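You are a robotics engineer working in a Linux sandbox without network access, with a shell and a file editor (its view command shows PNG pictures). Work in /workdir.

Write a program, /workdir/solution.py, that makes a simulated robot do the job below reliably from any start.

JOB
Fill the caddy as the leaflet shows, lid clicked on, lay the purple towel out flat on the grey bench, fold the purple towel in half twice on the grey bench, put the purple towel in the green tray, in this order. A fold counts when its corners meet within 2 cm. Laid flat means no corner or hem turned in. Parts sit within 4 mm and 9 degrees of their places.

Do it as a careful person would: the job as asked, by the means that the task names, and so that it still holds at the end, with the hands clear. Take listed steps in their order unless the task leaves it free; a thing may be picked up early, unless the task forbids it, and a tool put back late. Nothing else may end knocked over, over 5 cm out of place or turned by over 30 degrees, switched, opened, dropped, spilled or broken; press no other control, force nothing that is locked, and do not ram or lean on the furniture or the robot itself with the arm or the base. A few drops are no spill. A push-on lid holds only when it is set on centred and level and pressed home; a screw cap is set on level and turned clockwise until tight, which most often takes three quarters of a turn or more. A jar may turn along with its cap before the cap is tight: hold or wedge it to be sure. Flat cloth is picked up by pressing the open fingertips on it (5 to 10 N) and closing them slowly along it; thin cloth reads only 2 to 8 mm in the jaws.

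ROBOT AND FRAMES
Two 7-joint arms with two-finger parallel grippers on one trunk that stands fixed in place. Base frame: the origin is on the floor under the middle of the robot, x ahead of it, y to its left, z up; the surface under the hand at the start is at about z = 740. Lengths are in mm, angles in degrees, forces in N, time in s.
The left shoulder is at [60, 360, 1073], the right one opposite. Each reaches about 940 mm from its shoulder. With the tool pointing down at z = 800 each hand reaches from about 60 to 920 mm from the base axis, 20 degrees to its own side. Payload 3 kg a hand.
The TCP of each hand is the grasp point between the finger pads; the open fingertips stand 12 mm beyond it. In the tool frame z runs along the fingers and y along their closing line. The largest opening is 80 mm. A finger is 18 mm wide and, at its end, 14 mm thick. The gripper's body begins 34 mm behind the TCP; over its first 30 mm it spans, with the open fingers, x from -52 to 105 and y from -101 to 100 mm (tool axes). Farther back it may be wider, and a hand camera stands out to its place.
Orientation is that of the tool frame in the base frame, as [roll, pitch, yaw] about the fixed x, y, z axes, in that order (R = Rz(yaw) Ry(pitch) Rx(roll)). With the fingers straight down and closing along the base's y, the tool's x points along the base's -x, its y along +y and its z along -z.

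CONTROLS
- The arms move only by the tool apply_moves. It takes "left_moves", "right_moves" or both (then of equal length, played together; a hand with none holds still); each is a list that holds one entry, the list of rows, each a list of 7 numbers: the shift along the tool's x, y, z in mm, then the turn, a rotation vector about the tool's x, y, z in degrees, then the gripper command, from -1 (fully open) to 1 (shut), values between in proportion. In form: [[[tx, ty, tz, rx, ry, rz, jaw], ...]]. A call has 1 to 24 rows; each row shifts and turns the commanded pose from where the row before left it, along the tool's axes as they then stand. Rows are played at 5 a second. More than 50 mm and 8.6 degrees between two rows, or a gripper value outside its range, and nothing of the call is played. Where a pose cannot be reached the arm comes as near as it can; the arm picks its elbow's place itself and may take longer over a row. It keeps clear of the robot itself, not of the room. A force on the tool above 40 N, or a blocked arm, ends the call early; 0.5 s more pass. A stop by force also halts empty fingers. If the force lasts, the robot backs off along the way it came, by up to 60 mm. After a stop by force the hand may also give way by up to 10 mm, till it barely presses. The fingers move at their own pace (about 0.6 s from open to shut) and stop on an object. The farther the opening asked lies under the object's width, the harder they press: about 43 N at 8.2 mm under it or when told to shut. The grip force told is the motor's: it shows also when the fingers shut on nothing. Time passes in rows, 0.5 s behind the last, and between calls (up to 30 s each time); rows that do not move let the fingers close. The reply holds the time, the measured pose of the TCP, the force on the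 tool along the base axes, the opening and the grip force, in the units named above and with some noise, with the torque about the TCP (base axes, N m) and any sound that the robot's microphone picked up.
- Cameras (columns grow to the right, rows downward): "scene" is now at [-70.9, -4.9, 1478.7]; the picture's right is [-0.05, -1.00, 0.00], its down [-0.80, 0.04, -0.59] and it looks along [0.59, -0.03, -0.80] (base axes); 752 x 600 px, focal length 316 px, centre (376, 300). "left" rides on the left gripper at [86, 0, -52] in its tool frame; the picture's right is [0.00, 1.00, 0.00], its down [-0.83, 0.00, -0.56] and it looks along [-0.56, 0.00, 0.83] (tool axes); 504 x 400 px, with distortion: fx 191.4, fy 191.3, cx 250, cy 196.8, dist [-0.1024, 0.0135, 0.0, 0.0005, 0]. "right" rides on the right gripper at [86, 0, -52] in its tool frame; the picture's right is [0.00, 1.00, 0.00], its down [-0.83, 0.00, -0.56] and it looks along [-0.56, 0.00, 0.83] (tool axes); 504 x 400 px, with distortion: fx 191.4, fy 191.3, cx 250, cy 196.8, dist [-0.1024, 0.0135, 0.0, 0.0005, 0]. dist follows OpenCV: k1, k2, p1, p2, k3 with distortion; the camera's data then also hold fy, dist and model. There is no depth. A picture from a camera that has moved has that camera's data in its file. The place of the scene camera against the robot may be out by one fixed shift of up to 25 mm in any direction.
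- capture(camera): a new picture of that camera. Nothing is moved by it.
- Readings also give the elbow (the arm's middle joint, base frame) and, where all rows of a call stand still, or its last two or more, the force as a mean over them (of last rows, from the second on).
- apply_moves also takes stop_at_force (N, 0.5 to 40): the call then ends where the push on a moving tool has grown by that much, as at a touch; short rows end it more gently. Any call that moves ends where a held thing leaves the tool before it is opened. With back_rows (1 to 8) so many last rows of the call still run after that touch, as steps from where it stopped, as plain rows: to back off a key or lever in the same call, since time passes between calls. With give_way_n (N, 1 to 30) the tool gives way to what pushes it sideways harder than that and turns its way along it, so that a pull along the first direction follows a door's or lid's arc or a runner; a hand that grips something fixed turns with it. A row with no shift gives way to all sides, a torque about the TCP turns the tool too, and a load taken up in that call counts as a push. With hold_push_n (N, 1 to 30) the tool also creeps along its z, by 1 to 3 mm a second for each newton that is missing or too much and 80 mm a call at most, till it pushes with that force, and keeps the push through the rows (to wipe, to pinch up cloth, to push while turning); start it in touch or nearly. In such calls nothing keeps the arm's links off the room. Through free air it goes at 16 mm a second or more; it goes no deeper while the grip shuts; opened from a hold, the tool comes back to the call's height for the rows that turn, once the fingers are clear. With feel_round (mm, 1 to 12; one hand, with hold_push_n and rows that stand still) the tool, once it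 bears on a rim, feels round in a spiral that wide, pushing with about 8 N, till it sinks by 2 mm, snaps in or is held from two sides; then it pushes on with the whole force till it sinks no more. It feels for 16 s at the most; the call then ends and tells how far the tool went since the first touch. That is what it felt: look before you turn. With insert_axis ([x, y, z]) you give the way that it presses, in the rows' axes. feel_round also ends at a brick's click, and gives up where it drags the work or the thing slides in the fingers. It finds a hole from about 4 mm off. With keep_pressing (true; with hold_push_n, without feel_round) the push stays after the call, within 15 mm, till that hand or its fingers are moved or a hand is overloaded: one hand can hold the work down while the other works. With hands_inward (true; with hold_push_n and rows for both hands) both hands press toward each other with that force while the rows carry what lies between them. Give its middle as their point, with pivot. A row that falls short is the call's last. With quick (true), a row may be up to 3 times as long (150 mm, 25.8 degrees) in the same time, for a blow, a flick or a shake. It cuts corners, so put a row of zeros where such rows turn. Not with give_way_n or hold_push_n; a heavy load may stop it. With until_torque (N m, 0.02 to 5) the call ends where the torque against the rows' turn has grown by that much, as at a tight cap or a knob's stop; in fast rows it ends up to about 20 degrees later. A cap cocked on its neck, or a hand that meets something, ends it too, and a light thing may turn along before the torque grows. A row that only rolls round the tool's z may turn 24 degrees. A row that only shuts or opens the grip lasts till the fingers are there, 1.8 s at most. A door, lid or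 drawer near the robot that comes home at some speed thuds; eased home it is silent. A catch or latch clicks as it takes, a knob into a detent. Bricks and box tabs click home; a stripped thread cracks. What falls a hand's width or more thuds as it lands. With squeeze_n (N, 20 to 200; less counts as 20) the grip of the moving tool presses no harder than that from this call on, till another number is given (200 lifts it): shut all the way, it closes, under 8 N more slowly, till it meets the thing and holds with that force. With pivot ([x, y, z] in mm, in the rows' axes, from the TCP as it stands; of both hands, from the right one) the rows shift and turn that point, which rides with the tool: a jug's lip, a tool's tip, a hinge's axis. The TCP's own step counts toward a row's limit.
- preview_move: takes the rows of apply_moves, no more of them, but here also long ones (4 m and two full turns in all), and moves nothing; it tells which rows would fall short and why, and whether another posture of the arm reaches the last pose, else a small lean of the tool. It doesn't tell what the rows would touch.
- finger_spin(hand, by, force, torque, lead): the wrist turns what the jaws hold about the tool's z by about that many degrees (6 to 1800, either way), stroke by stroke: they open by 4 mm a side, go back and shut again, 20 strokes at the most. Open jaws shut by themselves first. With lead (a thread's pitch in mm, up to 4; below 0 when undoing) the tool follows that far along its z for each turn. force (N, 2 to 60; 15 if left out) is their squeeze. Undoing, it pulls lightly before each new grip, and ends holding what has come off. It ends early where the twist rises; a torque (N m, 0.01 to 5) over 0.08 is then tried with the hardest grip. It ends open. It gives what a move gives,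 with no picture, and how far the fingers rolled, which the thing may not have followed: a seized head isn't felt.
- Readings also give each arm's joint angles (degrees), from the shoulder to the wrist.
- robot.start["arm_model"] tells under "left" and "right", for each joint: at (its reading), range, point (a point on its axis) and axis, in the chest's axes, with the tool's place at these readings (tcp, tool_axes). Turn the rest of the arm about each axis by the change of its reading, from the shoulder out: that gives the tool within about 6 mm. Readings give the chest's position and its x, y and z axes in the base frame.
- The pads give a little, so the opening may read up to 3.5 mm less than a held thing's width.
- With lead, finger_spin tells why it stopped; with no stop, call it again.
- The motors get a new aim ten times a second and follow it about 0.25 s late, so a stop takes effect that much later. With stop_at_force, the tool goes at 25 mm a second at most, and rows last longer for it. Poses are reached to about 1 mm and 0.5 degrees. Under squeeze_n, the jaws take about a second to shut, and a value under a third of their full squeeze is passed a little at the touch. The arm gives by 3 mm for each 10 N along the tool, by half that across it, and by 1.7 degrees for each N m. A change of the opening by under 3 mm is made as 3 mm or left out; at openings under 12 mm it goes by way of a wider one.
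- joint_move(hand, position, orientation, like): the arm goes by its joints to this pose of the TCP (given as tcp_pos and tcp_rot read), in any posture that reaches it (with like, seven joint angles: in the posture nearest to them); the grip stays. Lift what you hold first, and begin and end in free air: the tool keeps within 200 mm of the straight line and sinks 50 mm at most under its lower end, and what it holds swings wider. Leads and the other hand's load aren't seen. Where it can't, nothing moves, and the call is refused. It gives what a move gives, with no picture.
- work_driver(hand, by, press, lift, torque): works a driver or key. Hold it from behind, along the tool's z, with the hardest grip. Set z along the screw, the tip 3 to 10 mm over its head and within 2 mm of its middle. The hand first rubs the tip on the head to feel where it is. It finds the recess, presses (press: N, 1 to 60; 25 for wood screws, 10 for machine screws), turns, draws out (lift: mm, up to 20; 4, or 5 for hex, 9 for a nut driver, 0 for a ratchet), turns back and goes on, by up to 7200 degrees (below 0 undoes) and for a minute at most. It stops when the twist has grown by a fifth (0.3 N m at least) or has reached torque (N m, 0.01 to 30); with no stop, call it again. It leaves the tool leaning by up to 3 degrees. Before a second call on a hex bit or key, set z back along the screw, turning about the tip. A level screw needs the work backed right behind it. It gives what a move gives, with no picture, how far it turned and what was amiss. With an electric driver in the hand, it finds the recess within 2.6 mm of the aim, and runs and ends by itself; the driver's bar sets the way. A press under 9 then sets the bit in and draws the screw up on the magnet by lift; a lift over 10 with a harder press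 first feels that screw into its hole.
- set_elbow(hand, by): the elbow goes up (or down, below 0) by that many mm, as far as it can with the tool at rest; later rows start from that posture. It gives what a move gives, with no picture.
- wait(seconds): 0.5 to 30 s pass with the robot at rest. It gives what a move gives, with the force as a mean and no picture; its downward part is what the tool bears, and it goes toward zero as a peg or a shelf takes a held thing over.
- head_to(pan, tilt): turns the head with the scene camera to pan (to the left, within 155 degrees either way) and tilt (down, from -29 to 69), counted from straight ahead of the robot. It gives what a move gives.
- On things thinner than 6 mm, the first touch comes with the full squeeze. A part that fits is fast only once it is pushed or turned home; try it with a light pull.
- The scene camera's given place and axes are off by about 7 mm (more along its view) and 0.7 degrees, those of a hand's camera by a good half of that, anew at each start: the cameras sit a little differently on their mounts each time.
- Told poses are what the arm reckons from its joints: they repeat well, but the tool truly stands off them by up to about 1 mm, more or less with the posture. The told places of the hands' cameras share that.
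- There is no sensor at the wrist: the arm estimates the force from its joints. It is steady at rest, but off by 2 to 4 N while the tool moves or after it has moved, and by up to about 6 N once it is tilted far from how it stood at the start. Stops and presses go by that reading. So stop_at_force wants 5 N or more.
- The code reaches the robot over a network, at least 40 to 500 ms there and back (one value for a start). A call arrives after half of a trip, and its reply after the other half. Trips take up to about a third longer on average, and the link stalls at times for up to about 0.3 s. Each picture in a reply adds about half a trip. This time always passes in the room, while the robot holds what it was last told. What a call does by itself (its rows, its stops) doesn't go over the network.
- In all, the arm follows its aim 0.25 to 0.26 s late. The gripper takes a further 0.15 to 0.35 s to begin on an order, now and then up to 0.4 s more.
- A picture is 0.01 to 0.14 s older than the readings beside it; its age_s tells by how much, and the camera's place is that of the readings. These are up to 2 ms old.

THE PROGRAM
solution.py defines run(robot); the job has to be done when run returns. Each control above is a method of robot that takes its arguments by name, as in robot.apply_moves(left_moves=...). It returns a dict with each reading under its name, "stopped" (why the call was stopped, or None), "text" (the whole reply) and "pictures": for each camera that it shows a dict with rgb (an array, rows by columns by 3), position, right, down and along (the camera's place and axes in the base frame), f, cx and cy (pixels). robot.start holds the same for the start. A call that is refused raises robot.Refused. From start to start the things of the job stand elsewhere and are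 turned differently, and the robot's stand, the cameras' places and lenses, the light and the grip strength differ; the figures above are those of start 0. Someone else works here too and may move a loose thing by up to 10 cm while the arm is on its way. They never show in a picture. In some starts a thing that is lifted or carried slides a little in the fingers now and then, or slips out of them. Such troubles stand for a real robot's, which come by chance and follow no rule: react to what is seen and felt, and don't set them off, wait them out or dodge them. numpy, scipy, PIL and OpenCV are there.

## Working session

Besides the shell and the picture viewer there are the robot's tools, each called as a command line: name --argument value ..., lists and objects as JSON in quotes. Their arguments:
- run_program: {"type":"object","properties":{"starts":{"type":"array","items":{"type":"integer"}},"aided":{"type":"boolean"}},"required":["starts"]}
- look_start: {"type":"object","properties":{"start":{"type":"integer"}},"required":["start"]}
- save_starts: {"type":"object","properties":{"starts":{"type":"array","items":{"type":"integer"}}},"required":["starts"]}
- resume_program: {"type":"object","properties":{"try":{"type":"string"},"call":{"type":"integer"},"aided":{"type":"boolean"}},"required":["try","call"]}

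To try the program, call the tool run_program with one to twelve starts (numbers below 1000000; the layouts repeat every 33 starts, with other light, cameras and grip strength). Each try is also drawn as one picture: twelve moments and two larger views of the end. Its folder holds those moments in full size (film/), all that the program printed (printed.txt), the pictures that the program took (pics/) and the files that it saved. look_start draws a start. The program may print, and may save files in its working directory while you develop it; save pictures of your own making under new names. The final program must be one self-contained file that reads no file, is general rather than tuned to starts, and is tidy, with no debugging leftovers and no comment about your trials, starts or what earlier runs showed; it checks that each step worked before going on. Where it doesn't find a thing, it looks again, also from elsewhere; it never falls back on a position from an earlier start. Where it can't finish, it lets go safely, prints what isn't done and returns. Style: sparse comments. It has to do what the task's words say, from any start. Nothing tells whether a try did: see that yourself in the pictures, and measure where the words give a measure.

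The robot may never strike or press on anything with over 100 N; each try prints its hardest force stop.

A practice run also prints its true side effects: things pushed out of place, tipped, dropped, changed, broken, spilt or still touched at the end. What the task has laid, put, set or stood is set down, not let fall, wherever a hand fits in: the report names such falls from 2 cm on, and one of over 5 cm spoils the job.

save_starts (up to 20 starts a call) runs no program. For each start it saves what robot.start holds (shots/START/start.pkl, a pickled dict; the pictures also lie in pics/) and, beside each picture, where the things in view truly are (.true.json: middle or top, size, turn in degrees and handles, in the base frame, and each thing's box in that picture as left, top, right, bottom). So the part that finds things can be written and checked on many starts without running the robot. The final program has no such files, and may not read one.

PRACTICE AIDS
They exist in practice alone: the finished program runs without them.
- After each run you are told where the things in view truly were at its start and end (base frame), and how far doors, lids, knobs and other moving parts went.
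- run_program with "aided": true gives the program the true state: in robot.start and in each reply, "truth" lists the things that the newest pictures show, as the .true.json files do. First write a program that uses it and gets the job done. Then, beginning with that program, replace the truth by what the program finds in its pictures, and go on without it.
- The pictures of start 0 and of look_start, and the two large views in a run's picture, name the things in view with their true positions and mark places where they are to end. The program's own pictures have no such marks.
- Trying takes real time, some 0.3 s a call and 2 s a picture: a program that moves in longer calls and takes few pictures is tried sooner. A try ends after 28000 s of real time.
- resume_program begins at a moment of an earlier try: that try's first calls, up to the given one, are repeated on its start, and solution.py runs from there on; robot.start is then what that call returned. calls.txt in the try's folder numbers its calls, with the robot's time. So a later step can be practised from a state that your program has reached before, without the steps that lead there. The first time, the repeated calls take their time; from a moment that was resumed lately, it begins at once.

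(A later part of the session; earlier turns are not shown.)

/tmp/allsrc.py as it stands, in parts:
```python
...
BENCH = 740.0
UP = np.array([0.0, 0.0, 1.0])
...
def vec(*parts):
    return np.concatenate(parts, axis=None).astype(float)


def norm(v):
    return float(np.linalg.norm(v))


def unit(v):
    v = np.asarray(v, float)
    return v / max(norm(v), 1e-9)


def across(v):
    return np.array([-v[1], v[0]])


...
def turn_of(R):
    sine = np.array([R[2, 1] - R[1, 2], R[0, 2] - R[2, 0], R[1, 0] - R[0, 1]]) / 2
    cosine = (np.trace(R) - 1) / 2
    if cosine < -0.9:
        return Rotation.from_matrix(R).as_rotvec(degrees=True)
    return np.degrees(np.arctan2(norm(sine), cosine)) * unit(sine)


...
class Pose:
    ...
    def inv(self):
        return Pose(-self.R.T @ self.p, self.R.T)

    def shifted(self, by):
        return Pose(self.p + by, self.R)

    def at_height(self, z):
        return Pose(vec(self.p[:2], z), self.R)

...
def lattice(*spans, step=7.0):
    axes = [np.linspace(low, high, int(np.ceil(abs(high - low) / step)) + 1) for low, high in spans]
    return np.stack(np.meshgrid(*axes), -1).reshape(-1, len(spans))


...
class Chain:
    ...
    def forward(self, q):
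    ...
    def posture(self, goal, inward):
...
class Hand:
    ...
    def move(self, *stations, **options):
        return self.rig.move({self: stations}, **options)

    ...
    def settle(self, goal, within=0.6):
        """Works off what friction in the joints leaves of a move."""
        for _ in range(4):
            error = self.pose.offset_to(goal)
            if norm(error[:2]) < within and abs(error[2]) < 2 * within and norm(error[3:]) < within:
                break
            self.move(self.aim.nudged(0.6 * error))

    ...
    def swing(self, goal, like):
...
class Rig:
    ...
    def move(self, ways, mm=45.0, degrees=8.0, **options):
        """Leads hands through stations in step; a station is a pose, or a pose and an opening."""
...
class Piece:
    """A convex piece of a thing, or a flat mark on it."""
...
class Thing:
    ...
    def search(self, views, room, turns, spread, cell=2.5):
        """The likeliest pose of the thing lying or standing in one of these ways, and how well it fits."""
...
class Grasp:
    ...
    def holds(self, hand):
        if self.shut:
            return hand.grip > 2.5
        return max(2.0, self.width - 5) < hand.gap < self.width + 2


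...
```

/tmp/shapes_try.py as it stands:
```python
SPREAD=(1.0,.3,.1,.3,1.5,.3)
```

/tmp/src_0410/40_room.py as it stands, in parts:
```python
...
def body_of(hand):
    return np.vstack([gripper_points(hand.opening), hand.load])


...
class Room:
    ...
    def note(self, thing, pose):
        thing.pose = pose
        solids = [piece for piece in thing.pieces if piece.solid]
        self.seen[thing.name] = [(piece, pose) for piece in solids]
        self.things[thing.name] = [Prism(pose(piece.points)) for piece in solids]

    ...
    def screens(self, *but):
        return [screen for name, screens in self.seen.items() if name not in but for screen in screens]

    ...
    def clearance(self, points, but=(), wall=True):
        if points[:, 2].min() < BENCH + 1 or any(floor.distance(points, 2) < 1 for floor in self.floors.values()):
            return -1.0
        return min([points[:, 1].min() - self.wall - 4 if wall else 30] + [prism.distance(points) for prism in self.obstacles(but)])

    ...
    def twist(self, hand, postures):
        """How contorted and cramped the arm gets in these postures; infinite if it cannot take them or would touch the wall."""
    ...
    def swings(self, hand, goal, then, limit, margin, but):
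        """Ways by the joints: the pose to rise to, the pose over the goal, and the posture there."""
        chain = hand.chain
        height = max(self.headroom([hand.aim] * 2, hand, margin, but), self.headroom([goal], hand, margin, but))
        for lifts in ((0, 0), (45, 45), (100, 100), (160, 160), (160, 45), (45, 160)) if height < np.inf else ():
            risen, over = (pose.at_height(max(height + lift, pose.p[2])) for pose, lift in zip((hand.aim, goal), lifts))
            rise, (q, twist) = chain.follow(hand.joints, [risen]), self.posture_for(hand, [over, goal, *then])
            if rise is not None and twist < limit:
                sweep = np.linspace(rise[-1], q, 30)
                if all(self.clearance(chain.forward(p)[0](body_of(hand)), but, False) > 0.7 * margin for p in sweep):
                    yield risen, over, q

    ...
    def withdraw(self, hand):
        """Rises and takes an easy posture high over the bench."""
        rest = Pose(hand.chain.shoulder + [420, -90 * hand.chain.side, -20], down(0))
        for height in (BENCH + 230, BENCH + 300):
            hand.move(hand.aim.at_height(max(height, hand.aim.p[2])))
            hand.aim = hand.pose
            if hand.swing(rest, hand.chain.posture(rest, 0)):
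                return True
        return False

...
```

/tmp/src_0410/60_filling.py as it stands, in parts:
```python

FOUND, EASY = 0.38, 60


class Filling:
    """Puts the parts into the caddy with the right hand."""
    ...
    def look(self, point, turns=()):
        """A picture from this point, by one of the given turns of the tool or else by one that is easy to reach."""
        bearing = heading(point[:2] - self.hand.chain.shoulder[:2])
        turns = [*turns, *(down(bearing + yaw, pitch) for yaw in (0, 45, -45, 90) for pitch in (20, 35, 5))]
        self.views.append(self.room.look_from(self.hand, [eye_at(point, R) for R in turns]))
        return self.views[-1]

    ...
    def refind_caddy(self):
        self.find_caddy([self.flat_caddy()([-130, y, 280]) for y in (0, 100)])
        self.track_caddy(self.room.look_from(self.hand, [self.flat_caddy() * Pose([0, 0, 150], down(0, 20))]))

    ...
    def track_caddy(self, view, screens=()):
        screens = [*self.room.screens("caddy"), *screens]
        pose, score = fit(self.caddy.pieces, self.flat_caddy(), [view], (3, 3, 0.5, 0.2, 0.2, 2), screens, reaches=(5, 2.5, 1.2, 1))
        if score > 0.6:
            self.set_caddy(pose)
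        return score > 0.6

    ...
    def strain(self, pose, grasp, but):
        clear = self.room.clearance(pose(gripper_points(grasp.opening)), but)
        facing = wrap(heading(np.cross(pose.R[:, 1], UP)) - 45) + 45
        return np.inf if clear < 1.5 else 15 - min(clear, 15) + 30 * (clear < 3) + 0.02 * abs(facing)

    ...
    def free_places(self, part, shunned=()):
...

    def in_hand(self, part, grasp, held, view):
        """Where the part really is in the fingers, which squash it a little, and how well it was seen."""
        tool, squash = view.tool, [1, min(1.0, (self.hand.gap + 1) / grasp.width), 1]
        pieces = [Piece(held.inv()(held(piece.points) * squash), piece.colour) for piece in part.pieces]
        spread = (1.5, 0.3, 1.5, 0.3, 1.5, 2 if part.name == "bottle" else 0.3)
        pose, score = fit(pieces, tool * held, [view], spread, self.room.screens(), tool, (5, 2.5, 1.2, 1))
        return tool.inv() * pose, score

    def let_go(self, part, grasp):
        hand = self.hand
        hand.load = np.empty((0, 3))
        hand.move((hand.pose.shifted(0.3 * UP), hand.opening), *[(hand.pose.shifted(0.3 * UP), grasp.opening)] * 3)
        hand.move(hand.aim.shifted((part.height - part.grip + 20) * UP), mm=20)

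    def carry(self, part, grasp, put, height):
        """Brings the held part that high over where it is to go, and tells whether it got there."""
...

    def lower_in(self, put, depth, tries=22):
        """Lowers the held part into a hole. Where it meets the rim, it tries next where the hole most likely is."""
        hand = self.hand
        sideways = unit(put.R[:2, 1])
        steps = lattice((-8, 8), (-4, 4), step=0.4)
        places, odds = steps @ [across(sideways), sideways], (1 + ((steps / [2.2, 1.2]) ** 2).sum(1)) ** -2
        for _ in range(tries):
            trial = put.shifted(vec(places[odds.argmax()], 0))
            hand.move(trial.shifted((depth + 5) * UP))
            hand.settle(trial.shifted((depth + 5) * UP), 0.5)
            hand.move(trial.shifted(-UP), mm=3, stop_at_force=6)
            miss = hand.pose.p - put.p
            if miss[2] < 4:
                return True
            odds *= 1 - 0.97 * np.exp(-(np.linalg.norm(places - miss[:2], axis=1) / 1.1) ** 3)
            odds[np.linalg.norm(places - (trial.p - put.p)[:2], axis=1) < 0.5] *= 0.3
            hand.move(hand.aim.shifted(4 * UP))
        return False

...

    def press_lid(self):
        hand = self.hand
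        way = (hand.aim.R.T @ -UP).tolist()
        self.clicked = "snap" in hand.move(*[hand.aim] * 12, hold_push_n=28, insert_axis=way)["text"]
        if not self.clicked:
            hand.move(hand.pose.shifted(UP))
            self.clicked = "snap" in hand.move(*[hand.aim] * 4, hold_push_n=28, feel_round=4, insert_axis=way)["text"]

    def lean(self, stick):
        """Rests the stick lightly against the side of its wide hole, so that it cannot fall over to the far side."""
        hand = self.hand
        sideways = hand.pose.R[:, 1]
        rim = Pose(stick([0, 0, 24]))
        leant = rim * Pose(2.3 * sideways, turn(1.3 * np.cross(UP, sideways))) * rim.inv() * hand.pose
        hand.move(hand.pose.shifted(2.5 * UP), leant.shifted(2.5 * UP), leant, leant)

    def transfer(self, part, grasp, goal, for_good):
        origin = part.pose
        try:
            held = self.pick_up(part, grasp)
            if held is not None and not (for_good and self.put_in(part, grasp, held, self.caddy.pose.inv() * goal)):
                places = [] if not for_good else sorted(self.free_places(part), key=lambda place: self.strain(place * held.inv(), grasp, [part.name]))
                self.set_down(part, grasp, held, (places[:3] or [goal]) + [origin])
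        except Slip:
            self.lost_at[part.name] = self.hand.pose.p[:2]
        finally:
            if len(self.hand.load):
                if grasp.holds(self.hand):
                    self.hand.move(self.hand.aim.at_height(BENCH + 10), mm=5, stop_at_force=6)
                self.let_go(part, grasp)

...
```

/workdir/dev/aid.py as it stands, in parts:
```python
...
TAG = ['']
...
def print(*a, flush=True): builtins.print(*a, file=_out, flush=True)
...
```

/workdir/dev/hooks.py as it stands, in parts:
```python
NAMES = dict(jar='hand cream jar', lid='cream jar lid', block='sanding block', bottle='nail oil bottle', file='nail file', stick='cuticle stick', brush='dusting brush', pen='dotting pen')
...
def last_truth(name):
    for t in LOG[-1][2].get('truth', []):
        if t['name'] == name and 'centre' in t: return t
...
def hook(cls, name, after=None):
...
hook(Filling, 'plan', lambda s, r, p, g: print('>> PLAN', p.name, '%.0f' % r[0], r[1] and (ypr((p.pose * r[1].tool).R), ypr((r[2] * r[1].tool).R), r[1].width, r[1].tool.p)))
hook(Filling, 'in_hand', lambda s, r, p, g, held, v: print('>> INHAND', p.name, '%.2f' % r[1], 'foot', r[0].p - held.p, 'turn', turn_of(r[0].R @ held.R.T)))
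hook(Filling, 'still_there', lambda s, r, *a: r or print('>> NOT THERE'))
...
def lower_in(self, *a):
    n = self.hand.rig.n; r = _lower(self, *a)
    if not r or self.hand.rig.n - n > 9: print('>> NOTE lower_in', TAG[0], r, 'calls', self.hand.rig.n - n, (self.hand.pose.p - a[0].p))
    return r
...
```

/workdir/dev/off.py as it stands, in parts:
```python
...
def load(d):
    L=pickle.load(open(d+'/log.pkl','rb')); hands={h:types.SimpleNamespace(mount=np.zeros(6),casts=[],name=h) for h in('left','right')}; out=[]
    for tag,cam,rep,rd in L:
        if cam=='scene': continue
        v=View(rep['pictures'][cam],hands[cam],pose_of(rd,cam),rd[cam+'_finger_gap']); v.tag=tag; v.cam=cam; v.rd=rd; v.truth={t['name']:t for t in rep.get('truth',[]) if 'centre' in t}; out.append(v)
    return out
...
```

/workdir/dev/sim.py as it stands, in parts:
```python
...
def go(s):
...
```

```bash
cd /workdir; cat dev/o3.py; cat dev/pin1.py; cat sum.py; cat dev/guard.py
```

```text
from off import *
import re,os
def cases():
    if os.path.exists('/tmp/cases.pkl'): return pickle.load(open('/tmp/cases.pkl','rb'))
    out=[]
    for d in runs('044')+runs('045')+runs('050'):
        T=open(d+'/out.txt').read(); m=re.search(r'MOUNT \[(.*?)\]',T)
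        if not m: continue
        mount=np.array(m.group(1).split(),float); V=load(d); L=T.split('\n')
        for name in('file','pen','stick','block'):
            vs=[v for v in V if v.tag==name+' put_in']
            if not vs: continue
            P=lambda l:np.array(eval(re.search(r'p(\[.*?\])',l).group(1)))
            ups=[l for l in L if re.match(r'#\d+ %s pick_up apply  t'%name,l) and float(re.search(r'gf (\d+)',l).group(1))>4]
            if not ups: continue
            i0=L.index(ups[0]); tries=[]
            for l in L[i0:]:
                if re.match(r'#\d+ %s put_in.*stop_at'%name,l): tries.append(P(l))
                if re.match(r'#\d+ %s (let_go|set_down)'%name,l): break
            vs=vs[:1 if name=='block' else 2]
            for v in vs: v.hand=types.SimpleNamespace(mount=mount,casts=[]); v.maps={}
            if tries: out.append((d.split('/')[-1],name,vs,P(ups[0]),tries))
    pickle.dump(out,open('/tmp/cases.pkl','wb')); return out
if __name__=='__main__':
  caddy=make_caddy(); P={p.name:p for p in make_parts()}; W=dict(file=18,pen=8,stick=5)
  exec(open('/tmp/shapes_try.py').read())
  for name in sys.argv[1].split(','):
    res=[]
    for d,n,vs,pick,tries in cases():
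        if n!=name: continue
        part=P[n]; v=vs[-1]; tool=v.tool; gap=v.rd['right_finger_gap']
        if 'wooden caddy' not in v.truth: continue
        held=tool.inv()*Pose(tool.p-[0,0,pick[2]-750])
        C,sc=fit(caddy.pieces,Pose([*v.truth['wooden caddy']['centre'][:2],748]),[v],(3,3,.5,.2,.2,2),[(pc,tool*held) for pc in part.pieces],reaches=(5,2.5,1.2,1))
        hole=C(part.seat+[0,0,24]); est=[]
        for u in vs:
            squash=[1,min(1,(gap+1)/W[n]),1]
            pieces=[Piece(held.inv()(held(pc.points)*squash),pc.colour) for pc in part.pieces]
            pose,score=fit(pieces,u.tool*held,[u],SPREAD,(),u.tool,(5,2.5,1.2,1)); est.append(((u.tool.inv()*pose).p,score))
        foot=est[-1][0]; ax=tool.R[:2,1]; ax=np.array([across(unit(ax)),unit(ax)])*[[np.sign(across(unit(ax))@tool.R[:2,0])],[1]]
        offs=[ax@(Pose(t,tool.R)(foot)-hole)[:2] for t in tries]; ok=tries[-1][2]<tries[0][2]-15 or len(tries)==1
        print(d,'pitch %3.0f'%np.degrees(np.arctan2(tool.R[2,0],-tool.R[2,2])),'sc %.2f %.2f'%(est[0][1],est[1][1]),'1-2',est[0][0]-foot,'shift',foot-held.p,'fail',*offs[:-1][:2],'OK' if ok else 'no',offs[-1] if ok else '','z %.1f'%(Pose(tries[-1] if ok else tries[0],tool.R)(foot)[2]-hole[2]+24*ok), 'hole err',hole[:2]-np.array(v.truth['wooden caddy']['centre'][:2])-part.seat[:2])
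        if ok and len(tries)<8: res.append(offs[-1])
    print(name,np.mean(res,0),np.std(res,0))
import glob,re,sys
for d in sorted(sum((glob.glob('/workdir/runs/%s*'%p) for p in sys.argv[1].split(',')),[])):
    L=open(d+'/out.txt').read().split('\n')
    for p in sys.argv[2].split(','):
        out=[]; on=False
        for i,l in enumerate(L):
            if l.startswith('>> PLAN %s'%p): out.append('\n     '+l[8:].split('array')[0])
            if l.startswith('>> INHAND %s'%p): out.append('IH'+l.split(p)[1].replace('foot ','').replace('turn ',''))
            if re.match(r'#\d+ %s put_in.*stop_at'%p,l): out.append(re.search(r'p(\[.*?\])',l).group(1).replace(' ',''))
        if out: print(d.split('/')[-1],' '.join(out if len(out)<9 else out[:6]+['...']+out[-2:]))
import sys,glob,re,collections
for p in sys.argv[1].split(','):
  for d in sorted(glob.glob('/workdir/runs/%s*'%p)):
    L=open(d+'/out.txt').read().split('\n'); print('==',d.split('/')[-1], next((l[7:] for l in L if l.startswith('>> VAR') and 'None' not in l),''))
    n=collections.Counter(l.split()[2] for l in L if l.startswith('>> CLOSE'))
    odd={k:v for k,v in n.items() if v!=2}
    if odd: print('  looks',odd)
    last=''; wall=[]
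    for l in L:
        if l.startswith('#'): last=l.split('{')[0].split(' t=')[0]
        if l.startswith('>> WALL'): wall.append(int(l.split()[-1]))
        elif l.startswith('>> CLOSE'):
            if ' False ' in l: print('  ',last.split()[0],l[3:150])
        elif l.startswith('>> SEE'):
            if '|' in l or len(sys.argv)>2: print('  ',re.sub(r'FLAT.*near \d+','FLAT',l[7:]))
        elif re.match(r'>> (END|TROUBLE|NOT THERE|MISSED|FAIL|MOVED|CLEAR|SHORT|CRASH|NOTE)|Not done',l): print('  ',last.split()[0],l[:330].replace('>> ',''))
        elif l.startswith('   !') and not re.search('snap|click|Held push|held push|pushes with',l) and (len(sys.argv)>2 or not re.search('put_in|set_down|press_lid',last) or 'thud' in l or 'left the' in l): print('  ',last,l[3:150])
        elif 'REFUSED' in l: print('  ',last,l[:120])
    print('   gaps',[l.split('pinch ')[-1] for l in L if l.startswith('GAPS')], 'wall %d'%min(wall) if wall and min(wall)<6 else '')
_run = run
def run(robot):
    import traceback
    try: _run(robot)
    except Exception:
        print('>> CRASH', ' | '.join(l.strip() for l in traceback.format_exc().split('\n')[-7:] if l.strip() and '~' not in l and '^' not in l))
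    finally: save_log()
```

```bash
cd /workdir/dev; cat > sl.py <<'E'
import pickle,glob,re,numpy as np,sys
from scipy.spatial.transform import Rotation
np.set_printoptions(precision=1,suppress=True,linewidth=200)
N=dict(jar='hand cream jar', lid='cream jar lid', block='sanding block', bottle='nail oil bottle', file='nail file', stick='cuticle stick', brush='dusting brush', pen='dotting pen')
for d in sorted(glob.glob('/workdir/runs/0[1-5]*')):
    try: T=open(d+'/out.txt').read()
    except: continue
    if 'INHAND' not in T: continue
    s=[l[10:] for l in T.split('\n') if l.startswith('>> INHAND') and np.linalg.norm(np.array(re.search(r'foot \[(.*?)\]',l).group(1).split(),float))>3.5]
    sl=[l for l in T.split('\n') if 'NOTE slip' in l or 'left the' in l or 'slid' in l]
    if s or sl: print(d[14:],[re.sub(r'\s+',' ',x) for x in s[:4]],[x[:100] for x in sl[:2]])
E
python3 sl.py; grep -h -i 'slid\|slip' ../runs/0*/printed.txt ../runs/0*/*.txt 2>/dev/null | cut -c1-160 | sort | uniq -c | sort -rn | head
```

```text
019_start4 ['block 0.17 foot [-5.5 0.5 3.3] turn [-0.2 -1. -0. ]', 'file 0.52 foot [-3.6 0.7 2. ] turn [-0.2 -2.1 -0. ]'] []
044_start22 ['file 0.83 foot [-3.7 0.3 -0.7] turn [-0.1 -1.5 -0. ]'] ['   ! stopped in row 2 (right hand): the held thing left the tool', '   ! stopped in row 2 (right hand): the held thing left the tool']
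044_start24 [] ['   ! stopped in row 2 (right hand): the held thing left the tool']
044_start31 ['file 0.84 foot [-3.7 2.1 -0. ] turn [-0.7 -1.4 -0.3]', 'block 0.26 foot [1.6 0.3 5.1] turn [-0. 2.4 0. ]'] ['   ! stopped in row 7 (right hand): the held thing left the tool']
044_start32 ['file 0.82 foot [-3.3 1.3 0.1] turn [-0.3 -1.3 -0.1]'] []
044_start9 ['file 0.85 foot [-3.5 0.8 -0.9] turn [-0.3 -1.9 -0.1]'] ['   ! stopped in row 4 (right hand): the held thing left the tool']
045_start13 ['file 0.85 foot [-3.2 1.5 1. ] turn [-0.3 -1.6 -0.1]'] ['   ! stopped in row 14 (left hand): the held thing left the tool']
045_start5 [] ['   ! stopped in row 2 (right hand): the held thing left the tool']
050_start5 ['file 0.90 foot [-3.3 0. 1.8] turn [-0.1 -1.5 -0. ]'] []
      4 >> FAIL fold_across pinch Slip() [39.7, 40.1]
      4 >> FAIL fold_across Slip() [39.7, 40.1]
      3 >> FAIL spread pinch Slip() [0.0, 4.8]
      3 >> FAIL spread Slip() [0.0, 4.8]
      2 >> FAIL spread Slip() [0.0, 4.1]
      2 >> CRASH File "solution.py", line 1698, in run | F.carry(lay_ways(g, way, [(*a, 0), (*b, 0), (85, 38, 20)]), 15); report(F, 'pack held') | File "solution.py", l
      1 >> FAIL x pinch Slip() [45.2, 44.5]
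      1 >> FAIL x pinch Slip() [45.0, 44.5]
      1 >> FAIL x pinch Slip() [44.6, 44.6]
      1 >> FAIL x pinch Slip() [44.5, 45.2]
```

```bash
cd /workdir; grep -h -B1 'left the tool' runs/04[45]*/out.txt | grep '^#' | cut -c1-170; cd dev; cat > sl2.py <<'E'
import pickle,glob,re,numpy as np,sys
from scipy.spatial.transform import Rotation
np.set_printoptions(precision=1,suppress=True,linewidth=200)
N=dict(jar='hand cream jar', lid='cream jar lid', block='sanding block', bottle='nail oil bottle', file='nail file', stick='cuticle stick', brush='dusting brush', pen='dotting pen')
for d in sorted(sum((glob.glob('/workdir/runs/%s*'%r) for r in ('044','045','050')),[])):
    L=pickle.load(open(d+'/log.pkl','rb')); out=[]
    for p in ('file','stick','pen'):
        c=[]
        for tag,cam,rep,rd in L:
            if tag==p+' put_in':
                t=[t for t in rep.get('truth',[]) if t['name']==N[p] and 'centre' in t]
                R=Rotation.from_euler('xyz',rd['right_tcp_rot'],degrees=True).as_matrix()
                if t: c.append(np.r_[R.T@(np.array(t[0]['centre'])-rd['right_tcp_pos']),t[0]['tilt']])
        if len(c)>1: out.append('%s %s t%.0f'%(p,c[1][:3]-c[0][:3],c[1][3]))
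    print(d[14:],out)
E
python3 sl2.py
```

```text
#307 block pick_up apply  t=439.3 STOP | r p[263.9, -420.3, 771.2] f[-1, -2, 2] gap 60.8 gf 0 q[-3, 9, -10, 168, -8, 33, -184] e-380 real 841
#319 block pick_up apply  t=458.4 STOP | r p[262.0, -420.5, 770.8] f[0, -3, 4] gap 60.0 gf 6 q[-10, 9, -4, 168, -10, 33, -183] e-387 real 867
#393 fold_across pinch apply {'hold_push_n': 7.5} t=598.5 STOP | l p[410.1, 58.4, 756.8] f[-2, -1, 3] gap 6.8 gf 6 q[36, 26, 4, 142, -8, 12, -44] e231 | r p[412.2, -175.9
#323 block pick_up apply  t=423.4 STOP | r p[327.2, -477.9, 769.9] f[2, 0, 2] gap 55.2 gf 10 q[-109, -43, 125, 162, 106, 20, -4] e-147 real 831
#199 bottle put_in apply  t=372.9 STOP | r p[498.7, -254.6, 843.4] f[0, -1, 0] gap 0.0 gf 24 q[6, 10, 7, 147, -3, 24, 55] e-336 real 581
#26 jar put_in apply  t=48.9 STOP | r p[527.2, -279.6, 814.2] f[-2, 0, 1] gap 0.0 gf 0 q[-6, 18, 14, 142, -11, 22, 17] e-359 real 84
#281 fold_across pinch apply {'hold_push_n': 7.5} t=411.2 STOP | l p[410.2, 142.8, 757.0] f[1, 2, 4] gap 6.0 gf 4 q[29, 22, 2, 151, -6, 7, -54] e263 | r p[406.2, -89.0, 7
#322 block pick_up apply  t=494.3 STOP | r p[412.9, -204.5, 776.3] f[-1, -2, 5] gap 17.0 gf 19 q[23, 16, 1, 156, 1, 7, 23] e-294 real 1066
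044_start13 ['stick [ 0.8 -0.9  0.7] t0']
044_start22 ['file [-0.4  0.2  1.5] t0', 'stick [-0.2 -0.2  0.4] t0', 'pen [-0.8  0.   0.3] t0']
044_start24 ['file [-0.2  0.4 -0.1] t0', 'stick [-0.1  0.5  1.1] t0', 'pen [0.2 0.6 0.9] t2']
044_start31 ['file [-0.5 -0.4  1.4] t1', 'stick [-0.7  0.5  0.2] t0', 'pen [-0.3  0.6 -0.4] t1']
044_start32 ['file [ 0.1 -0.6 -0.2] t0', 'stick [ 0.7 -0.3 -0. ] t0', 'pen [-0.6 -0.4 -0.3] t1']
044_start9 ['file [-0.3 -0.2  0.2] t0', 'stick [0.2 0.7 0.7] t1', 'pen [0.2 0.8 1.7] t1']
045_start13 ['file [-0.2  0.4  0.4] t1', 'stick [ 0.3 -0.8  0.2] t1', 'pen [-0.1  0.4  0.3] t2']
045_start15 ['file [-0.4  0.3  0.2] t0', 'stick [1.3 0.2 0.9] t1', 'pen [-0.8 -0.3  0.1] t0']
045_start5 ['file [-0.1 -0.1  0.2] t1', 'stick [-0.6 -0.2  0.6] t0', 'pen [ 0.1 -0.9  1. ] t0']
050_start22 ['file [ 1.4  0.5 -1.2] t2', 'stick [0.9 0.7 1.2] t0', 'pen [-0.6 -0.2 -0.1] t1']
050_start24 ['file [ 0.4  0.3 -0.2] t0', 'stick [-0.7 -0.2  0.5] t2', 'pen [0.5 0.1 0.6] t1']
050_start5 ['file [-0.1  0.9 -0.5] t1', 'stick [-0.6  0.9 -0.6] t0', 'pen [ 0.5 -0.5  0.8] t1']
```

```bash
cd /workdir; cp -r src /tmp/src_0500; python3 - <<'E'
import re
def sub(f,a,b):
    s=open(f).read(); assert s.count(a)==1,(f,a,s.count(a)); open(f,'w').write(s.replace(a,b))
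F='src/60_filling.py'
s=open(F).read()
i=s.index('    def in_hand('); j=s.index('    def let_go(')
s=s[:i]+'''    def in_hand(self, part, grasp, held, view, spread):
        """The part's pose in the fingers, which squash it a little. One view tells little along its rays, so a slide has to show clearly."""
        tool, squash = view.tool, [1, min(1.0, (self.hand.gap + 1) / grasp.width), 1]
        pieces = [Piece(held.inv()(held(piece.points) * squash), piece.colour) for piece in part.pieces]
        firm, slid = (fit(pieces, tool * held, [view], one, self.room.screens(), tool, (7, 4, 2.5, 1.2, 1)) for one in (spread, SLID))
        pose, score = slid if slid[1] > firm[1] + 0.14 else firm
        return tool.inv() * pose if score > 0.3 else held

'''+s[j:]
i=s.index('    def lower_in('); j=s.index('    def press_lid(')
s=s[:i]+'''    def lower_in(self, put, depth, slack, tries):
        """Lowers the held part into a hole. Where it meets the rim, it tries next where the hole most likely is."""
        hand, sideways = self.hand, unit(put.R[:2, 1])
        axes, steps = np.array([across(sideways), sideways]), lattice((-8, 8), (-4, 4), step=0.4)
        odds = (1 + ((steps / [2.5, 0.9]) ** 2).sum(1)) ** -2
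        for _ in range(tries):
            step = steps[odds.argmax()]
            trial = put.shifted(vec(step @ axes, 0))
            hand.move(trial.shifted((depth + 4) * UP))
            hand.settle(trial.shifted((depth + 4) * UP), 0.5)
            hand.move(*[trial.shifted(height * UP) for height in vec(depth + np.arange(2.5, -4, -1.2), -1)], mm=3, stop_at_force=6)
            miss = hand.pose.p - put.p
            if miss[2] < slack:
                return True
            odds *= 1 - 0.97 * np.exp(-np.linalg.norm((steps - axes @ miss[:2]) / [1.1, 1.3], axis=1) ** 3)
            odds[np.linalg.norm(steps - step, axis=1) < 0.5] *= 0.3
            hand.move(hand.aim.at_height(put.p[2] + depth + 4), mm=8)
        return False

    def set_down(self, part, grasp, held, goals):
        """Puts the held part at the first of these places that takes it."""
        for goal in goals:
            put, socket = goal * held.inv(), part.pin and goal.tilt < 30
            if self.carry(part, grasp, put, 28 if socket else 12) and (not socket or self.lower_in(put, 20, 8, 20)):
                if not socket:
                    self.hand.move(put.shifted(-4 * UP), mm=4, stop_at_force=6)
                self.room.note(part, goal)
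                return self.let_go(part, grasp)

    def put_in(self, part, grasp, held, target):
        """Returns whether the part has gone in and is let go."""
        hand, room, lid = self.hand, self.room, part.name == "lid"
        depth = 9 if lid else part.depth
        if part.pin:
            held = self.in_hand(part, grasp, held, hand.look(), BY_EDGES if part.period else BY_SHAFT)
        for tries in (7, 14, 28):
            if not self.carry(part, grasp, self.caddy.pose * target * held.inv(), depth + (20 if part.pin else 6)):
                return False
            view = hand.look()
            if not self.track_caddy(view, [(piece, view.tool * held) for piece in part.pieces if piece.solid]):
                self.refind_caddy()
                continue
            held = self.in_hand(part, grasp, held, view, AS_HELD)
            put = self.caddy.pose * target * held.inv()
            if self.lower_in(put, depth, 2 if part.name == "block" else 0.4 * depth, 1 if lid else tries) or lid:
                break
        else:
            return False
        if lid:
            self.press_lid()
        if not grasp.holds(hand):
            raise Slip
        if part.name == "stick":
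            self.lean(hand.pose * held)
        self.inside[part.name] = target
        room.note(part, self.caddy.pose * target)
        self.let_go(part, grasp)
        return True

'''+s[j:]
s=s.replace('''FOUND, EASY = 0.38, 60
''','''FOUND, EASY = 0.38, 60
AS_HELD, SLID = (0.03,) * 6, (3, 0.3, 4, 0.3, 4, 2)
BY_EDGES, BY_SHAFT = (0.7, 0.3, 0.05, 0.3, 0.7, 0.3), (0.05, 0.4, 0.05, 0.5, 0.05, 0.05)
''')
s=s.replace('''                places = [] if not for_good else sorted(self.free_places(part), key=lambda place: self.strain(place * held.inv(), grasp, [part.name]))
                self.set_down(part, grasp, held, (places[:3] or [goal]) + [origin])''','''                places = sorted(self.free_places(part), key=lambda place: self.strain(place * held.inv(), grasp, [part.name]))
                self.set_down(part, grasp, held, [origin if for_good else goal, *places[:3], origin])''')
open(F,'w').write(s)
R='src/40_room.py'
sub(R,'''                if all(self.clearance(chain.forward(p)[0](body_of(hand)), but, False) > 0.7 * margin for p in sweep):
''','''                clear = all(self.clearance(chain.forward(p)[0](body_of(hand)), but, False) > 0.7 * margin for p in sweep)
                if clear and self.twist(hand, sweep) < np.inf:
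''')
sub(R,'''        for height in (BENCH + 230, BENCH + 300):
            hand.move(hand.aim.at_height(max(height, hand.aim.p[2])))
            hand.aim = hand.pose
            if hand.swing(rest, hand.chain.posture(rest, 0)):
''','''        q = hand.chain.posture(rest, 0)
        for height, inward in ((230, 0), (300, 0), (300, 100), (300, 100)):
            hand.move(hand.aim.at_height(max(BENCH + height, hand.aim.p[2])).shifted([0, -inward * hand.chain.side, 0]))
            hand.aim = hand.pose
            if self.twist(hand, np.linspace(hand.joints, q, 30)) < np.inf and hand.swing(rest, q):
''')
H='dev/hooks.py'
sub(H,'''hook(Filling, 'in_hand', lambda s, r, p, g, held, v: print('>> INHAND', p.name, '%.2f' % r[1], 'foot', r[0].p - held.p, 'turn', turn_of(r[0].R @ held.R.T)))''',
'''FITS = []
_fit = fit
def fit(*a, **k):
    r = _fit(*a, **k); FITS.append(r[1]); return r
def _inhand(s, r, p, g, held, v, spread):
    print('>> INHAND', p.name, '%.2f/%.2f' % tuple(FITS[-2:]), 'foot', r.p - held.p, 'turn', turn_of(r.R @ held.R.T))
    if FITS[-1] > FITS[-2] + .14:
        t = last_truth(NAMES[p.name]); print('>> NOTE slid', p.name, '%.2f/%.2f' % tuple(FITS[-2:]), r(p.middle) - held(p.middle), t and v.tool.inv()(t['centre']) - held(p.middle))
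hook(Filling, 'in_hand', _inhand)''')
sub(H,'''    if not r or self.hand.rig.n - n > 9: print('>> NOTE lower_in', TAG[0], r, 'calls', self.hand.rig.n - n, (self.hand.pose.p - a[0].p))''',
'''    d = self.hand.pose.p - a[0].p; sw = unit(a[0].R[:2, 1]); ax = np.array([across(sw) * np.sign(across(sw) @ a[0].R[:2, 0]), sw])
    k = sum('stop_at' in l for l in open('out.txt').read().split('\\n#%d ' % (n + 1))[-1].split('\\n'))
    print('>> %s' % ('NOTE' if k > 1 or not r and 'lid' not in TAG[0] else 'LOW'), 'lower_in', TAG[0], r, 'tries', k, vec(ax @ d[:2], d[2]))''')
E
cat dev/sim.py | head -40
```

```text
"""sim.py layouts: planner-only dry run with true poses"""
from shapes import *
import p1,time,sys
from p1 import ypr
class Robot:
    class Refused(Exception): pass
    def __init__(self,s):
        self.start=pickle.load(open('/workdir/shots/%d/start.pkl'%s,'rb')); self.st=dict(self.start); self.n=self.nj=0; self.rng=np.random.default_rng(s); self.width=0; self.bad=0
        self.ch={h:Chain(self.start['arm_model'][h],np.array(self.start['chest position'])) for h in ('left','right')}
        self.P={h:pose_of(self.st,h) for h in self.ch}
    def put(self,h,p,q=None):
        self.P[h]=p; q,e=self.ch[h].converge(self.st[h+'_joint angles'] if q is None else q,p,rounds=4)
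        self.bad+=e>3 or self.ch[h].slack(q)<-1
        self.st[h+'_tcp_pos']=p.p.tolist(); self.st[h+'_tcp_rot']=Rotation.from_matrix(p.R).as_euler('xyz',degrees=True).tolist(); self.st[h+'_joint angles']=q.tolist()
    def apply_moves(self,**k):
        for h in self.ch:
            for r in k.get(h+'_moves',[[]])[0]:
                self.put(h,self.P[h]*Pose(r[:3],turn(r[3:6])))
                o=40*(1-r[6]); self.st[h+'_finger_gap']=max(o,self.width-1); self.st[h+'_grasp_force']=20*(o<self.width-1)
            if h+'_moves' in k and norm(np.sum(k[h+'_moves'][0],0)[:3])>60:
                q=np.array(self.st[h+'_joint angles']); d=self.rng.normal(0,3); q2=self.ch[h].converge(q+[d,0,-d,0,0,0,0],self.P[h],rounds=4)[0]
                if self.ch[h].slack(q2)>0: self.st[h+'_joint angles']=q2.tolist()
        if 'hold_push_n' in k: self.P['right']=self.P['right']*Pose([0,0,.3*k['hold_push_n']])
        self.n+=1; return dict(self.st,stopped=None,text='snap')
    def joint_move(self,hand,position,orientation,like):
        self.nj+=1; self.put(hand,Pose(position,Rotation.from_euler('xyz',orientation,degrees=True).as_matrix()),like); return dict(self.st,stopped=None,text='')
def go(s):
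    F=p1.setup(s); R=Robot(s); F.hand.rig.robot=R; out=[]; t0=time.time()
    Hand.look=lambda self:types.SimpleNamespace(tool=self.pose)
    F.survey=lambda:0; F.review=lambda *a:0; F.track_caddy=lambda *a:True; F.measure=lambda p,v:(p.pose,.8); F.in_hand=lambda p,g,h,v:(h,0); F.disturbed=lambda:[]
    def lab(p): F.label_known=True
    F.find_label=lab; pk,pl,ins=F.pick_up,F.plan,F.install
    def pick(p,g):
        R.width=g.width; pick=p.pose*g.tool
        if F.c>22: out.append('%s c%d %s%s'%(p.name,F.c,ypr(pick.R),' w%d'%g.width if p.name=='block' else ''))
        return pk(p,g)
    def plan(p,goals):
        r=pl(p,goals); F.c=min(r[0],999) if goals[0].p[0]>510 else min(F.c,r[0]+20); return r
    mr=F.make_room
    F.make_room=lambda p:(out.append('ROOM for '+p.name),mr(p))[1]
```

```bash
cd /workdir/dev; sed -i 's/F.in_hand=lambda p,g,h,v:(h,0)/F.in_hand=lambda p,g,h,v,s:h/' sim.py; sed -n 40,70p sim.py; (time python3 sim.py $(seq 0 16) > /tmp/simA.txt 2>&1) 2>&1 | grep real & python3 sim.py $(seq 17 32) > /tmp/simB.txt 2>&1; wait; cut -c1-230 /tmp/simA.txt /tmp/simB.txt
```

```text
    F.make_room=lambda p:(out.append('ROOM for '+p.name),mr(p))[1]
    def install(p):
        try: ins(p)
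        except Trouble as e: out.append('[%s: %s]'%(p.name,str(e)[:44])); raise
    F.pick_up,F.plan,F.install=pick,plan,install; w=F.room.withdraw
    F.room.withdraw=lambda h:(out.append('WITHDRAW'),w(h))[1]
    try: F.room.park(F.hand.rig.left); F.run(); F.room.park(F.hand)
    except Trouble as e: out.append('FAILED '+str(e))
    return '%d j%d%s %s %.0fs'%(s,R.nj,' BAD%d'%R.bad if R.bad else '',' | '.join(out),time.time()-t0)
if __name__=='__main__':
    from multiprocessing import Pool
    for l in Pool(2).imap(go,[int(a) for a in sys.argv[1:]] or [s for s in range(33) if s!=15]): print(l,flush=True)
real	1m31.708s
0 j3  10s
1 j3 block c33 -22/0 w24 13s
2 j5 block c37 -17/0 w24 13s
3 j5  12s
4 j2  13s
5 j4 ROOM for block | block c52 -91/-29 w70 15s
6 j2  11s
7 j1  11s
8 j4  12s
9 j3  10s
10 j2  12s
11 j2  7s
12 j0  11s
13 j7 BAD4 block c51 101/12 w70 | WITHDRAW | WITHDRAW 16s
14 j2  11s
multiprocessing.pool.RemoteTraceback: 
"""
Traceback (most recent call last):
  File "/workdir/dev/sim.py", line 46, in go
    try: F.room.park(F.hand.rig.left); F.run(); F.room.park(F.hand)
                                       ~~~~~^^
  File "/tmp/allsrc.py", line 1330, in run
    self.install(part)
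    ~~~~~~~~~~~~^^^^^^
  File "/workdir/dev/sim.py", line 42, in install
    try: ins(p)
         ~~~^^^
  File "/tmp/allsrc.py", line 1297, in install
    self.find(part)
    ~~~~~~~~~^^^^^^
  File "/tmp/allsrc.py", line 1026, in find
    for pose in self.candidates(part, views):
                ~~~~~~~~~~~~~~~^^^^^^^^^^^^^
  File "/tmp/allsrc.py", line 1002, in candidates
    found.append(part.search(views, room, part.upright(), STANDING))
                 ~~~~~~~~~~~^^^^^^^^^^^^^^^^^^^^^^^^^^^^^^^^^^^^^^^
  File "/tmp/allsrc.py", line 757, in search
    maps[colour, height] = evidence(colour, height)
                           ~~~~~~~~^^^^^^^^^^^^^^^^
  File "/tmp/allsrc.py", line 746, in evidence
    pixels = view.pixels(np.dstack([grid, floor + height]))
             ^^^^^^^^^^^
AttributeError: 'types.SimpleNamespace' object has no attribute 'pixels'
"""

The above exception was the direct cause of the following exception:

Traceback (most recent call last):
  File "/workdir/dev/sim.py", line 51, in <module>
    for l in Pool(2).imap(go,[int(a) for a in sys.argv[1:]] or [s for s in range(33) if s!=15]): print(l,flush=True)
             ~~~~~~~~~~~~^^^^^^^^^^^^^^^^^^^^^^^^^^^^^^^^^^^^^^^^^^^^^^^^^^^^^^^^^^^^^^^^^^^^^^
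AttributeError: 'types.SimpleNamespace' object has no attribute 'pixels'
17 j2  12s
18 j4 WITHDRAW 15s
19 j4 block c22 100/42 w24 11s
20 j1  11s
21 j3  13s
22 j7 ROOM for block | ROOM for block | pen c39 0/0 | block c33 -92/42 w24 14s
23 j0  11s
24 j4 block c68 100/42 w70 | block c22 -15/12 w24 13s
25 j4  11s
26 j4  12s
27 j5  11s
28 j5 block c40 -80/-29 w70 | WITHDRAW 16s
29 j4 block c23 50/22 w70 13s
30 j2  10s
31 j6 ROOM for block | ROOM for block | ROOM for block | brush c22 -6/12 | ROOM for block | block c37 166/-29 w70 | WITHDRAW 15s
32 j4 block c35 -42/32 w24 4s
```

```bash
cd /workdir; for r in 046 047 048 049 050; do for d in runs/$r*; do echo "== $d $(grep -h '>> VAR' $d/out.txt | cut -c8-150)"; grep -hE 'PACK|STRIP|>> RES' $d/out.txt | sed -e 's/>> SEE #[0-9]* //' | tail -4 | cut -c1-190; done; done; cat dev/x2.py
```

```text
== runs/046_start34 {'e1': (-8, -8)}
[170,286] y-1 b12 a0.50 | STRIP right [10,-7] left [4,-11] z[7,9] 0.51 17.0
[176,154] y0 b12 a0.27 | PACK B[10,-7] C[6,-15] D[3,2] z[4,8,15,22] spread 17 0.27 36.0
[176,152] y-12 b12 a0.27 | PACK B[10,-4] C[6,-16] D[0,2] z[8,13,20,27] spread 19 0.27 46.0
== runs/046_start43 {'e1': (-5.5, -5.5)}
[177,286] y1 b8 a0.52 | STRIP right [-8,-2] left [-8,-2] z[7,7] 0.52 31.0
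[179,152] y4 b16 a0.27 | PACK B[-8,-1] C[3,-10] D[16,10] z[3,8,18,22] spread 26 0.27 44.0
[175,153] y-9 b21 a0.26 | PACK B[-8,0] C[1,-10] D[7,19] z[7,12,22,30] spread 30 0.28 34.0
== runs/046_start50 {'e1': (-3, -3)}
[175,290] y-1 b11 a0.52 | STRIP right [-12,-4] left [-15,-4] z[5,3] 0.51 41.0
[179,161] y3 b18 a0.28 | PACK B[-13,-2] C[-4,-29] D[22,5] z[3,6,13,42] spread 42 0.27 56.0
[179,163] y-4 b23 a0.28 | PACK B[-11,-2] C[-2,-27] D[14,6] z[7,11,20,33] spread 37 0.27 40.0
== runs/046_start52 {'e1': (-10, -5)}
[175,286] y-3 b11 a0.51 | STRIP right [-10,10] left [10,7] z[8,7] 0.52 25.0
[176,157] y-2 b15 a0.27 | PACK B[-9,11] C[0,-11] D[-2,20] z[3,8,15,22] spread 31 0.27 36.0
[171,150] y-23 b13 a0.25 | PACK B[-10,10] C[-2,-8] D[-13,24] z[7,12,20,26] spread 34 0.28 37.0
== runs/046_start53 {'e1': (-8, -3)}
[176,292] y2 b11 a0.52 | STRIP right [-10,-3] left [-12,-1] z[6,4] 0.51 33.0
[179,149] y2 b12 a0.27 | PACK B[-11,-2] C[-2,-2] D[6,18] z[3,7,18,23] spread 26 0.27 48.0
[174,153] y-1 b15 a0.27 | PACK B[-11,-2] C[-3,-2] D[5,20] z[3,7,19,23] spread 27 0.27 47.0
[177,159] y21 b20 a0.28 | PACK B[-11,-2] C[-5,-5] D[-5,34] z[7,10,22,27] spread 40 0.28 35.0
== runs/046_start55 {'e1': (-11, -2)}
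[177,284] y-1 b13 a0.51 | STRIP right [-13,5] left [6,4] z[5,7] 0.51 26.0
[177,157] y0 b13 a0.28 | PACK B[-14,5] C[-1,-10] D[-11,23] z[3,6,18,22] spread 34 0.27 42.0
[176,155] y-0 b15 a0.27 | PACK B[-12,4] C[0,-11] D[-14,23] z[7,11,22,26] spread 37 0.27 38.0
== runs/047_start67 
[176,277] y-5 b35 a0.48 | STRIP right [-12,-4] left [-56,170] z[3,3] 0.49 31.0
[177,276] y-6 b32 a0.48 | STRIP right [-13,-6] left [-73,174] z[1,3] 0.49 32.0
[176,279] y-4 b34 a0.48 | STRIP right [-15,-8] left [-70,179] z[3,3] 0.49 31.0
>> RES no flat
== runs/047_start76 
[171,278] y-7 b30 a0.48 | STRIP right [-13,-7] left [-66,177] z[0,3] 0.49 31.0
[177,280] y-6 b34 a0.49 | STRIP right [-14,-10] left [-64,174] z[-1,3] 0.5 30.0
[180,280] y-8 b34 a0.49 | STRIP right [-16,-11] left [-82,180] z[-2,3] 0.51 32.0
>> RES no flat
== runs/048_start100 
[170,286] y-1 b9 a0.51 | STRIP right [5,-5] left [4,-9] z[14,15] 0.52 15.0
>> RES sp2[4.6,4.2] {e:-14} END [-335,5] [-336,-3] top 7 [335,277]
[177,285] y1 b7 a0.52 | STRIP right [-6,1] left [-8,-3] z[13,10] 0.52 22.0
>> RES sp0 {e:-3} held [-6,1][-9,-3] END [-6,1] [-8,-3] top 22 [177,285]
== runs/048_start109 
>> RES sp1[3.5,6.0][3.2,4.5] {e:-5,o:60} held [-12,10][10,7] END [-10,9] [10,7] top 21 [174,286]
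[167,282] y-6 b33 a0.47 | STRIP right [-16,10] left [-15,157] z[3,3] 0.49 30.0
[177,285] y1 b6 a0.52 | STRIP right [-6,1] left [-4,-1] z[9,8] 0.53 24.0
>> RES sp2[3.2,4.8][3.5,4.5] {e:-12,o:60} held [-6,1][-4,-1] END [-6,1] [-4,-1] top 24 [177,285]
== runs/049_start133 
[175,158] y-5 b15 a0.27 | PACK B[12,-8] C[21,-10] D[-1,24] z[7,8,20,15] spread 41 0.28 42.0
>> RES    (36,50,(10,25),22,10,12) 8.4 8.4 B[12,-8] C[21,-10] D[-1,24] =41 top 42
[176,158] y-8 b15 a0.28 | PACK B[12,-7] C[21,-10] D[-2,24] z[7,8,20,14] spread 41 0.28 43.0
>> RES    (52,66,(12,20),22,10) 9.2 9.2 B[12,-7] C[21,-10] D[-2,24] =41 top 43
== runs/049_start142 
[176,155] y-1 b15 a0.27 | PACK B[8,-7] C[6,-15] D[-3,9] z[3,9,17,22] spread 26 0.28 36.0
>> RES    (31,45,(10,25),22,10) 8.1 8.1 B[8,-7] C[6,-15] D[-3,9] =26 top 36
[174,156] y-2 b14 a0.27 | PACK B[8,-7] C[7,-15] D[-1,13] z[3,9,17,22] spread 29 0.28 36.0
>> RES    (52,66,(12,20),22,10) 9.0 9.0 B[8,-7] C[7,-15] D[-1,13] =29 top 36
== runs/049_start149 
[177,152] y-4 b16 a0.27 | PACK B[9,-6] C[8,-10] D[-6,14] z[5,8,17,21] spread 28 0.27 38.0
>> RES    (36,50,(20,30),22,10) 8.5 8.5 B[9,-6] C[8,-10] D[-6,14] =28 top 38
[178,152] y-2 b16 a0.27 | PACK B[9,-7] C[7,-10] D[-6,15] z[5,8,17,21] spread 28 0.26 38.0
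>> RES    (42,56,(10,25),22,10) 8.6 8.6 B[9,-7] C[7,-10] D[-6,15] =28 top 38
== runs/050_start22 
[170,282] y1 b9 a0.50 | STRIP right [4,-2] left [13,-1] z[9,9] 0.52 23.0
[178,151] y1 b18 a0.27 | PACK B[5,-2] C[9,-9] D[-6,12] z[3,9,17,21] spread 26 0.28 36.0
[181,153] y-2 b20 a0.28 | PACK B[5,-1] C[8,-8] D[-10,17] z[7,13,21,24] spread 30 0.27 39.0
== runs/050_start24 
[167,284] y1 b12 a0.50 | STRIP right [9,-7] left [14,-5] z[8,9] 0.51 23.0
[178,154] y4 b19 a0.27 | PACK B[9,-7] C[19,-23] D[11,-5] z[3,9,14,20] spread 30 0.26 39.0
[171,146] y-7 b16 a0.25 | PACK B[6,-3] C[16,-17] D[2,0] z[7,13,21,27] spread 24 0.26 49.0
== runs/050_start5 
[170,283] y1 b11 a0.50 | STRIP right [7,-4] left [11,-4] z[8,9] 0.52 18.0
[176,165] y5 b16 a0.28 | PACK B[6,-4] C[16,-32] D[9,-4] z[3,9,13,24] spread 36 0.28 40.0
[173,161] y-0 b14 a0.27 | PACK B[5,-3] C[13,-27] D[2,-3] z[7,13,19,27] spread 30 0.26 40.0
def pack(T, towel, c=None):
    c = tt()[0] if c is None else c; d = (c[:, :2] - c[1, :2]) @ towel.axes
    return 'B%s C%s D%s =%.0f' % (ii(d[2]), ii(d[3]), ii(d[0]), max(norm(p - q) for p in d for q in d))
def run(robot):
    rig = Rig(robot); room = Room(rig); F = Filling(rig, room)
    room.park(rig.left); F.survey(); WALL[0] = room
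    Folding.V.update(VARS[START][0])
    T = Folding(rig, room); T.choose_lane()
    towel = T.lay_and_fold(); c, lo, top = tt(); d = (c[:, :2] - c[1, :2]) @ towel.axes
    s = 'strip R%s L%s' % (ii(d[2]), ii(d[3] - d[0]))
    T.attempt(T.fold_along, towel); gap = [l for l in open('out.txt') if l.startswith('GAPS')][-1].split('pinch')[-1].strip()
    towel = T.see_towel(towel.centre - [0, 60], 260, 12)
    print('>> RES', VARS[START][0], s, gap, pack(T, towel), 'top %d' % (tt()[2] - 740), ii(towel.size))
    for var in VARS[START][1:]:
        hand, way = rig.left, towel.axes[:, 1]; T.steady = True
        try: T.pinch({hand: T.scoop(towel.side(way), -way, *var[:5])}, var[1], 0, *var[5:])
        except Slip: pass
        g = hand.gap; p = hand.aim
        hand.move(p.at_height(BENCH + 60), p.shifted(vec(15 * way, 0)).at_height(BENCH + 60), p.shifted(vec(15 * way, 0)).at_height(BENCH + 38), mm=15); g2 = hand.gap
        T.let_go([hand], 40)
        towel = T.see_towel(towel.centre, 260, 12)
        print('>> RES   ', str(var).replace(' ', ''), g, g2, pack(T, towel), 'top %d' % (tt()[2] - 740))
```

```bash
cd /workdir; ls -lt --time-style=+%H:%M dev | awk '{print $6,$7}' | tr '\n' ';' | cut -c1-2500; echo; for r in $(seq -w 1 35); do d=$(ls -d runs/0$r* 2>/dev/null | head -1); [ -n "$d" ] && echo "$r $(date -r $d +%H:%M) $(ls -d runs/0$r* | wc -l) $(cat $d/out.txt $d/printed.txt 2>/dev/null | grep -ciE 'fold')"; done | tr '\n' ';'
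```

```text
 ;04:48 sim.py;04:48 hooks.py;04:47 sl2.py;04:47 sl.py;04:46 o5.py;04:44 o4.py;04:43 o3.py;04:42 o2.py;04:41 pin1.py;04:39 o1.py;04:07 f2.py;04:07 vars.py;04:06 wr.py;03:41 x2.py;03:40 s1.py;03:40 off.py;03:09 x1.py;02:33 h1.py;01:47 60_filling_v1.txt;01:46 b5.py;01:46 ov.py;01:43 b2.py;01:42 b4.py;01:40 b3.py;01:39 b1.py;00:55 th.py;00:55 70_towel_v2.txt;00:46 m4.py;00:46 lab.py;00:32 m3.py;00:22 m2.py;00:13 m1.py;00:11 an1.py;23:35 mock.py;23:35 names.py;23:35 guard.py;23:35 aid.py;23:30 l1.py;23:12 70_towel_v1.txt;23:10 q2.py;23:09 q1.py;22:32 pv.py;22:18 g1.py;22:18 tw2.py;21:02 w4.py;21:01 w3.py;21:00 w2.py;21:00 w1.py;20:47 f1.py;20:36 p1.py;20:35 p2.py;20:23 v8.py;20:21 v7.py;20:18 v6.py;20:16 v5.py;20:14 v4.py;20:12 v3.py;20:11 v2.py;20:11 shapes.py;20:11 mounts.pkl;20:10 v1.py;20:05 ov2.py;20:04 col2.py;20:03 col.py;20:02 felt.py;19:46 c1.py;19:45 sh2.py;19:34 c0.py;19:34 ov1.py;19:32 k2.py;19:30 cal1.py;19:17 e4.py;19:07 e2.py;19:07 tw.py;19:02 e3.py;19:02 show.py;18:48 e1.py;18:40 k1.py;18:38 cam.py;18:38 kin.py;18:33 t5.py;18:33 last.py;18:33 lib1.py;18:28 t4.py;18:19 t3.py;18:12 t2.py;18:12 lib0.py;18:11 mont.py;18:08 t1.py;

03 18:09 1 0;04 18:10 1 0;05 18:15 1 0;06 18:19 1 0;07 18:22 1 0;08 18:26 1 2;09 18:32 1 3;10 18:36 1 0;11 18:51 4 0;12 18:54 8 0;13 19:05 1 0;14 19:13 8 9;15 19:23 1 5;16 19:31 1 0;17 19:43 4 0;18 19:52 8 0;19 20:59 1 0;20 21:13 1 4;21 21:19 1 4;22 21:21 1 4;23 21:26 1 4;24 21:28 1 4;25 21:33 1 7;26 21:44 1 2;27 21:46 1 2;28 21:48 1 2;29 21:52 1 8;30 21:54 1 8;31 21:56 1 8;32 22:22 1 0;33 22:23 1 0;34 22:25 1 0;35 22:50 4 1;
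```

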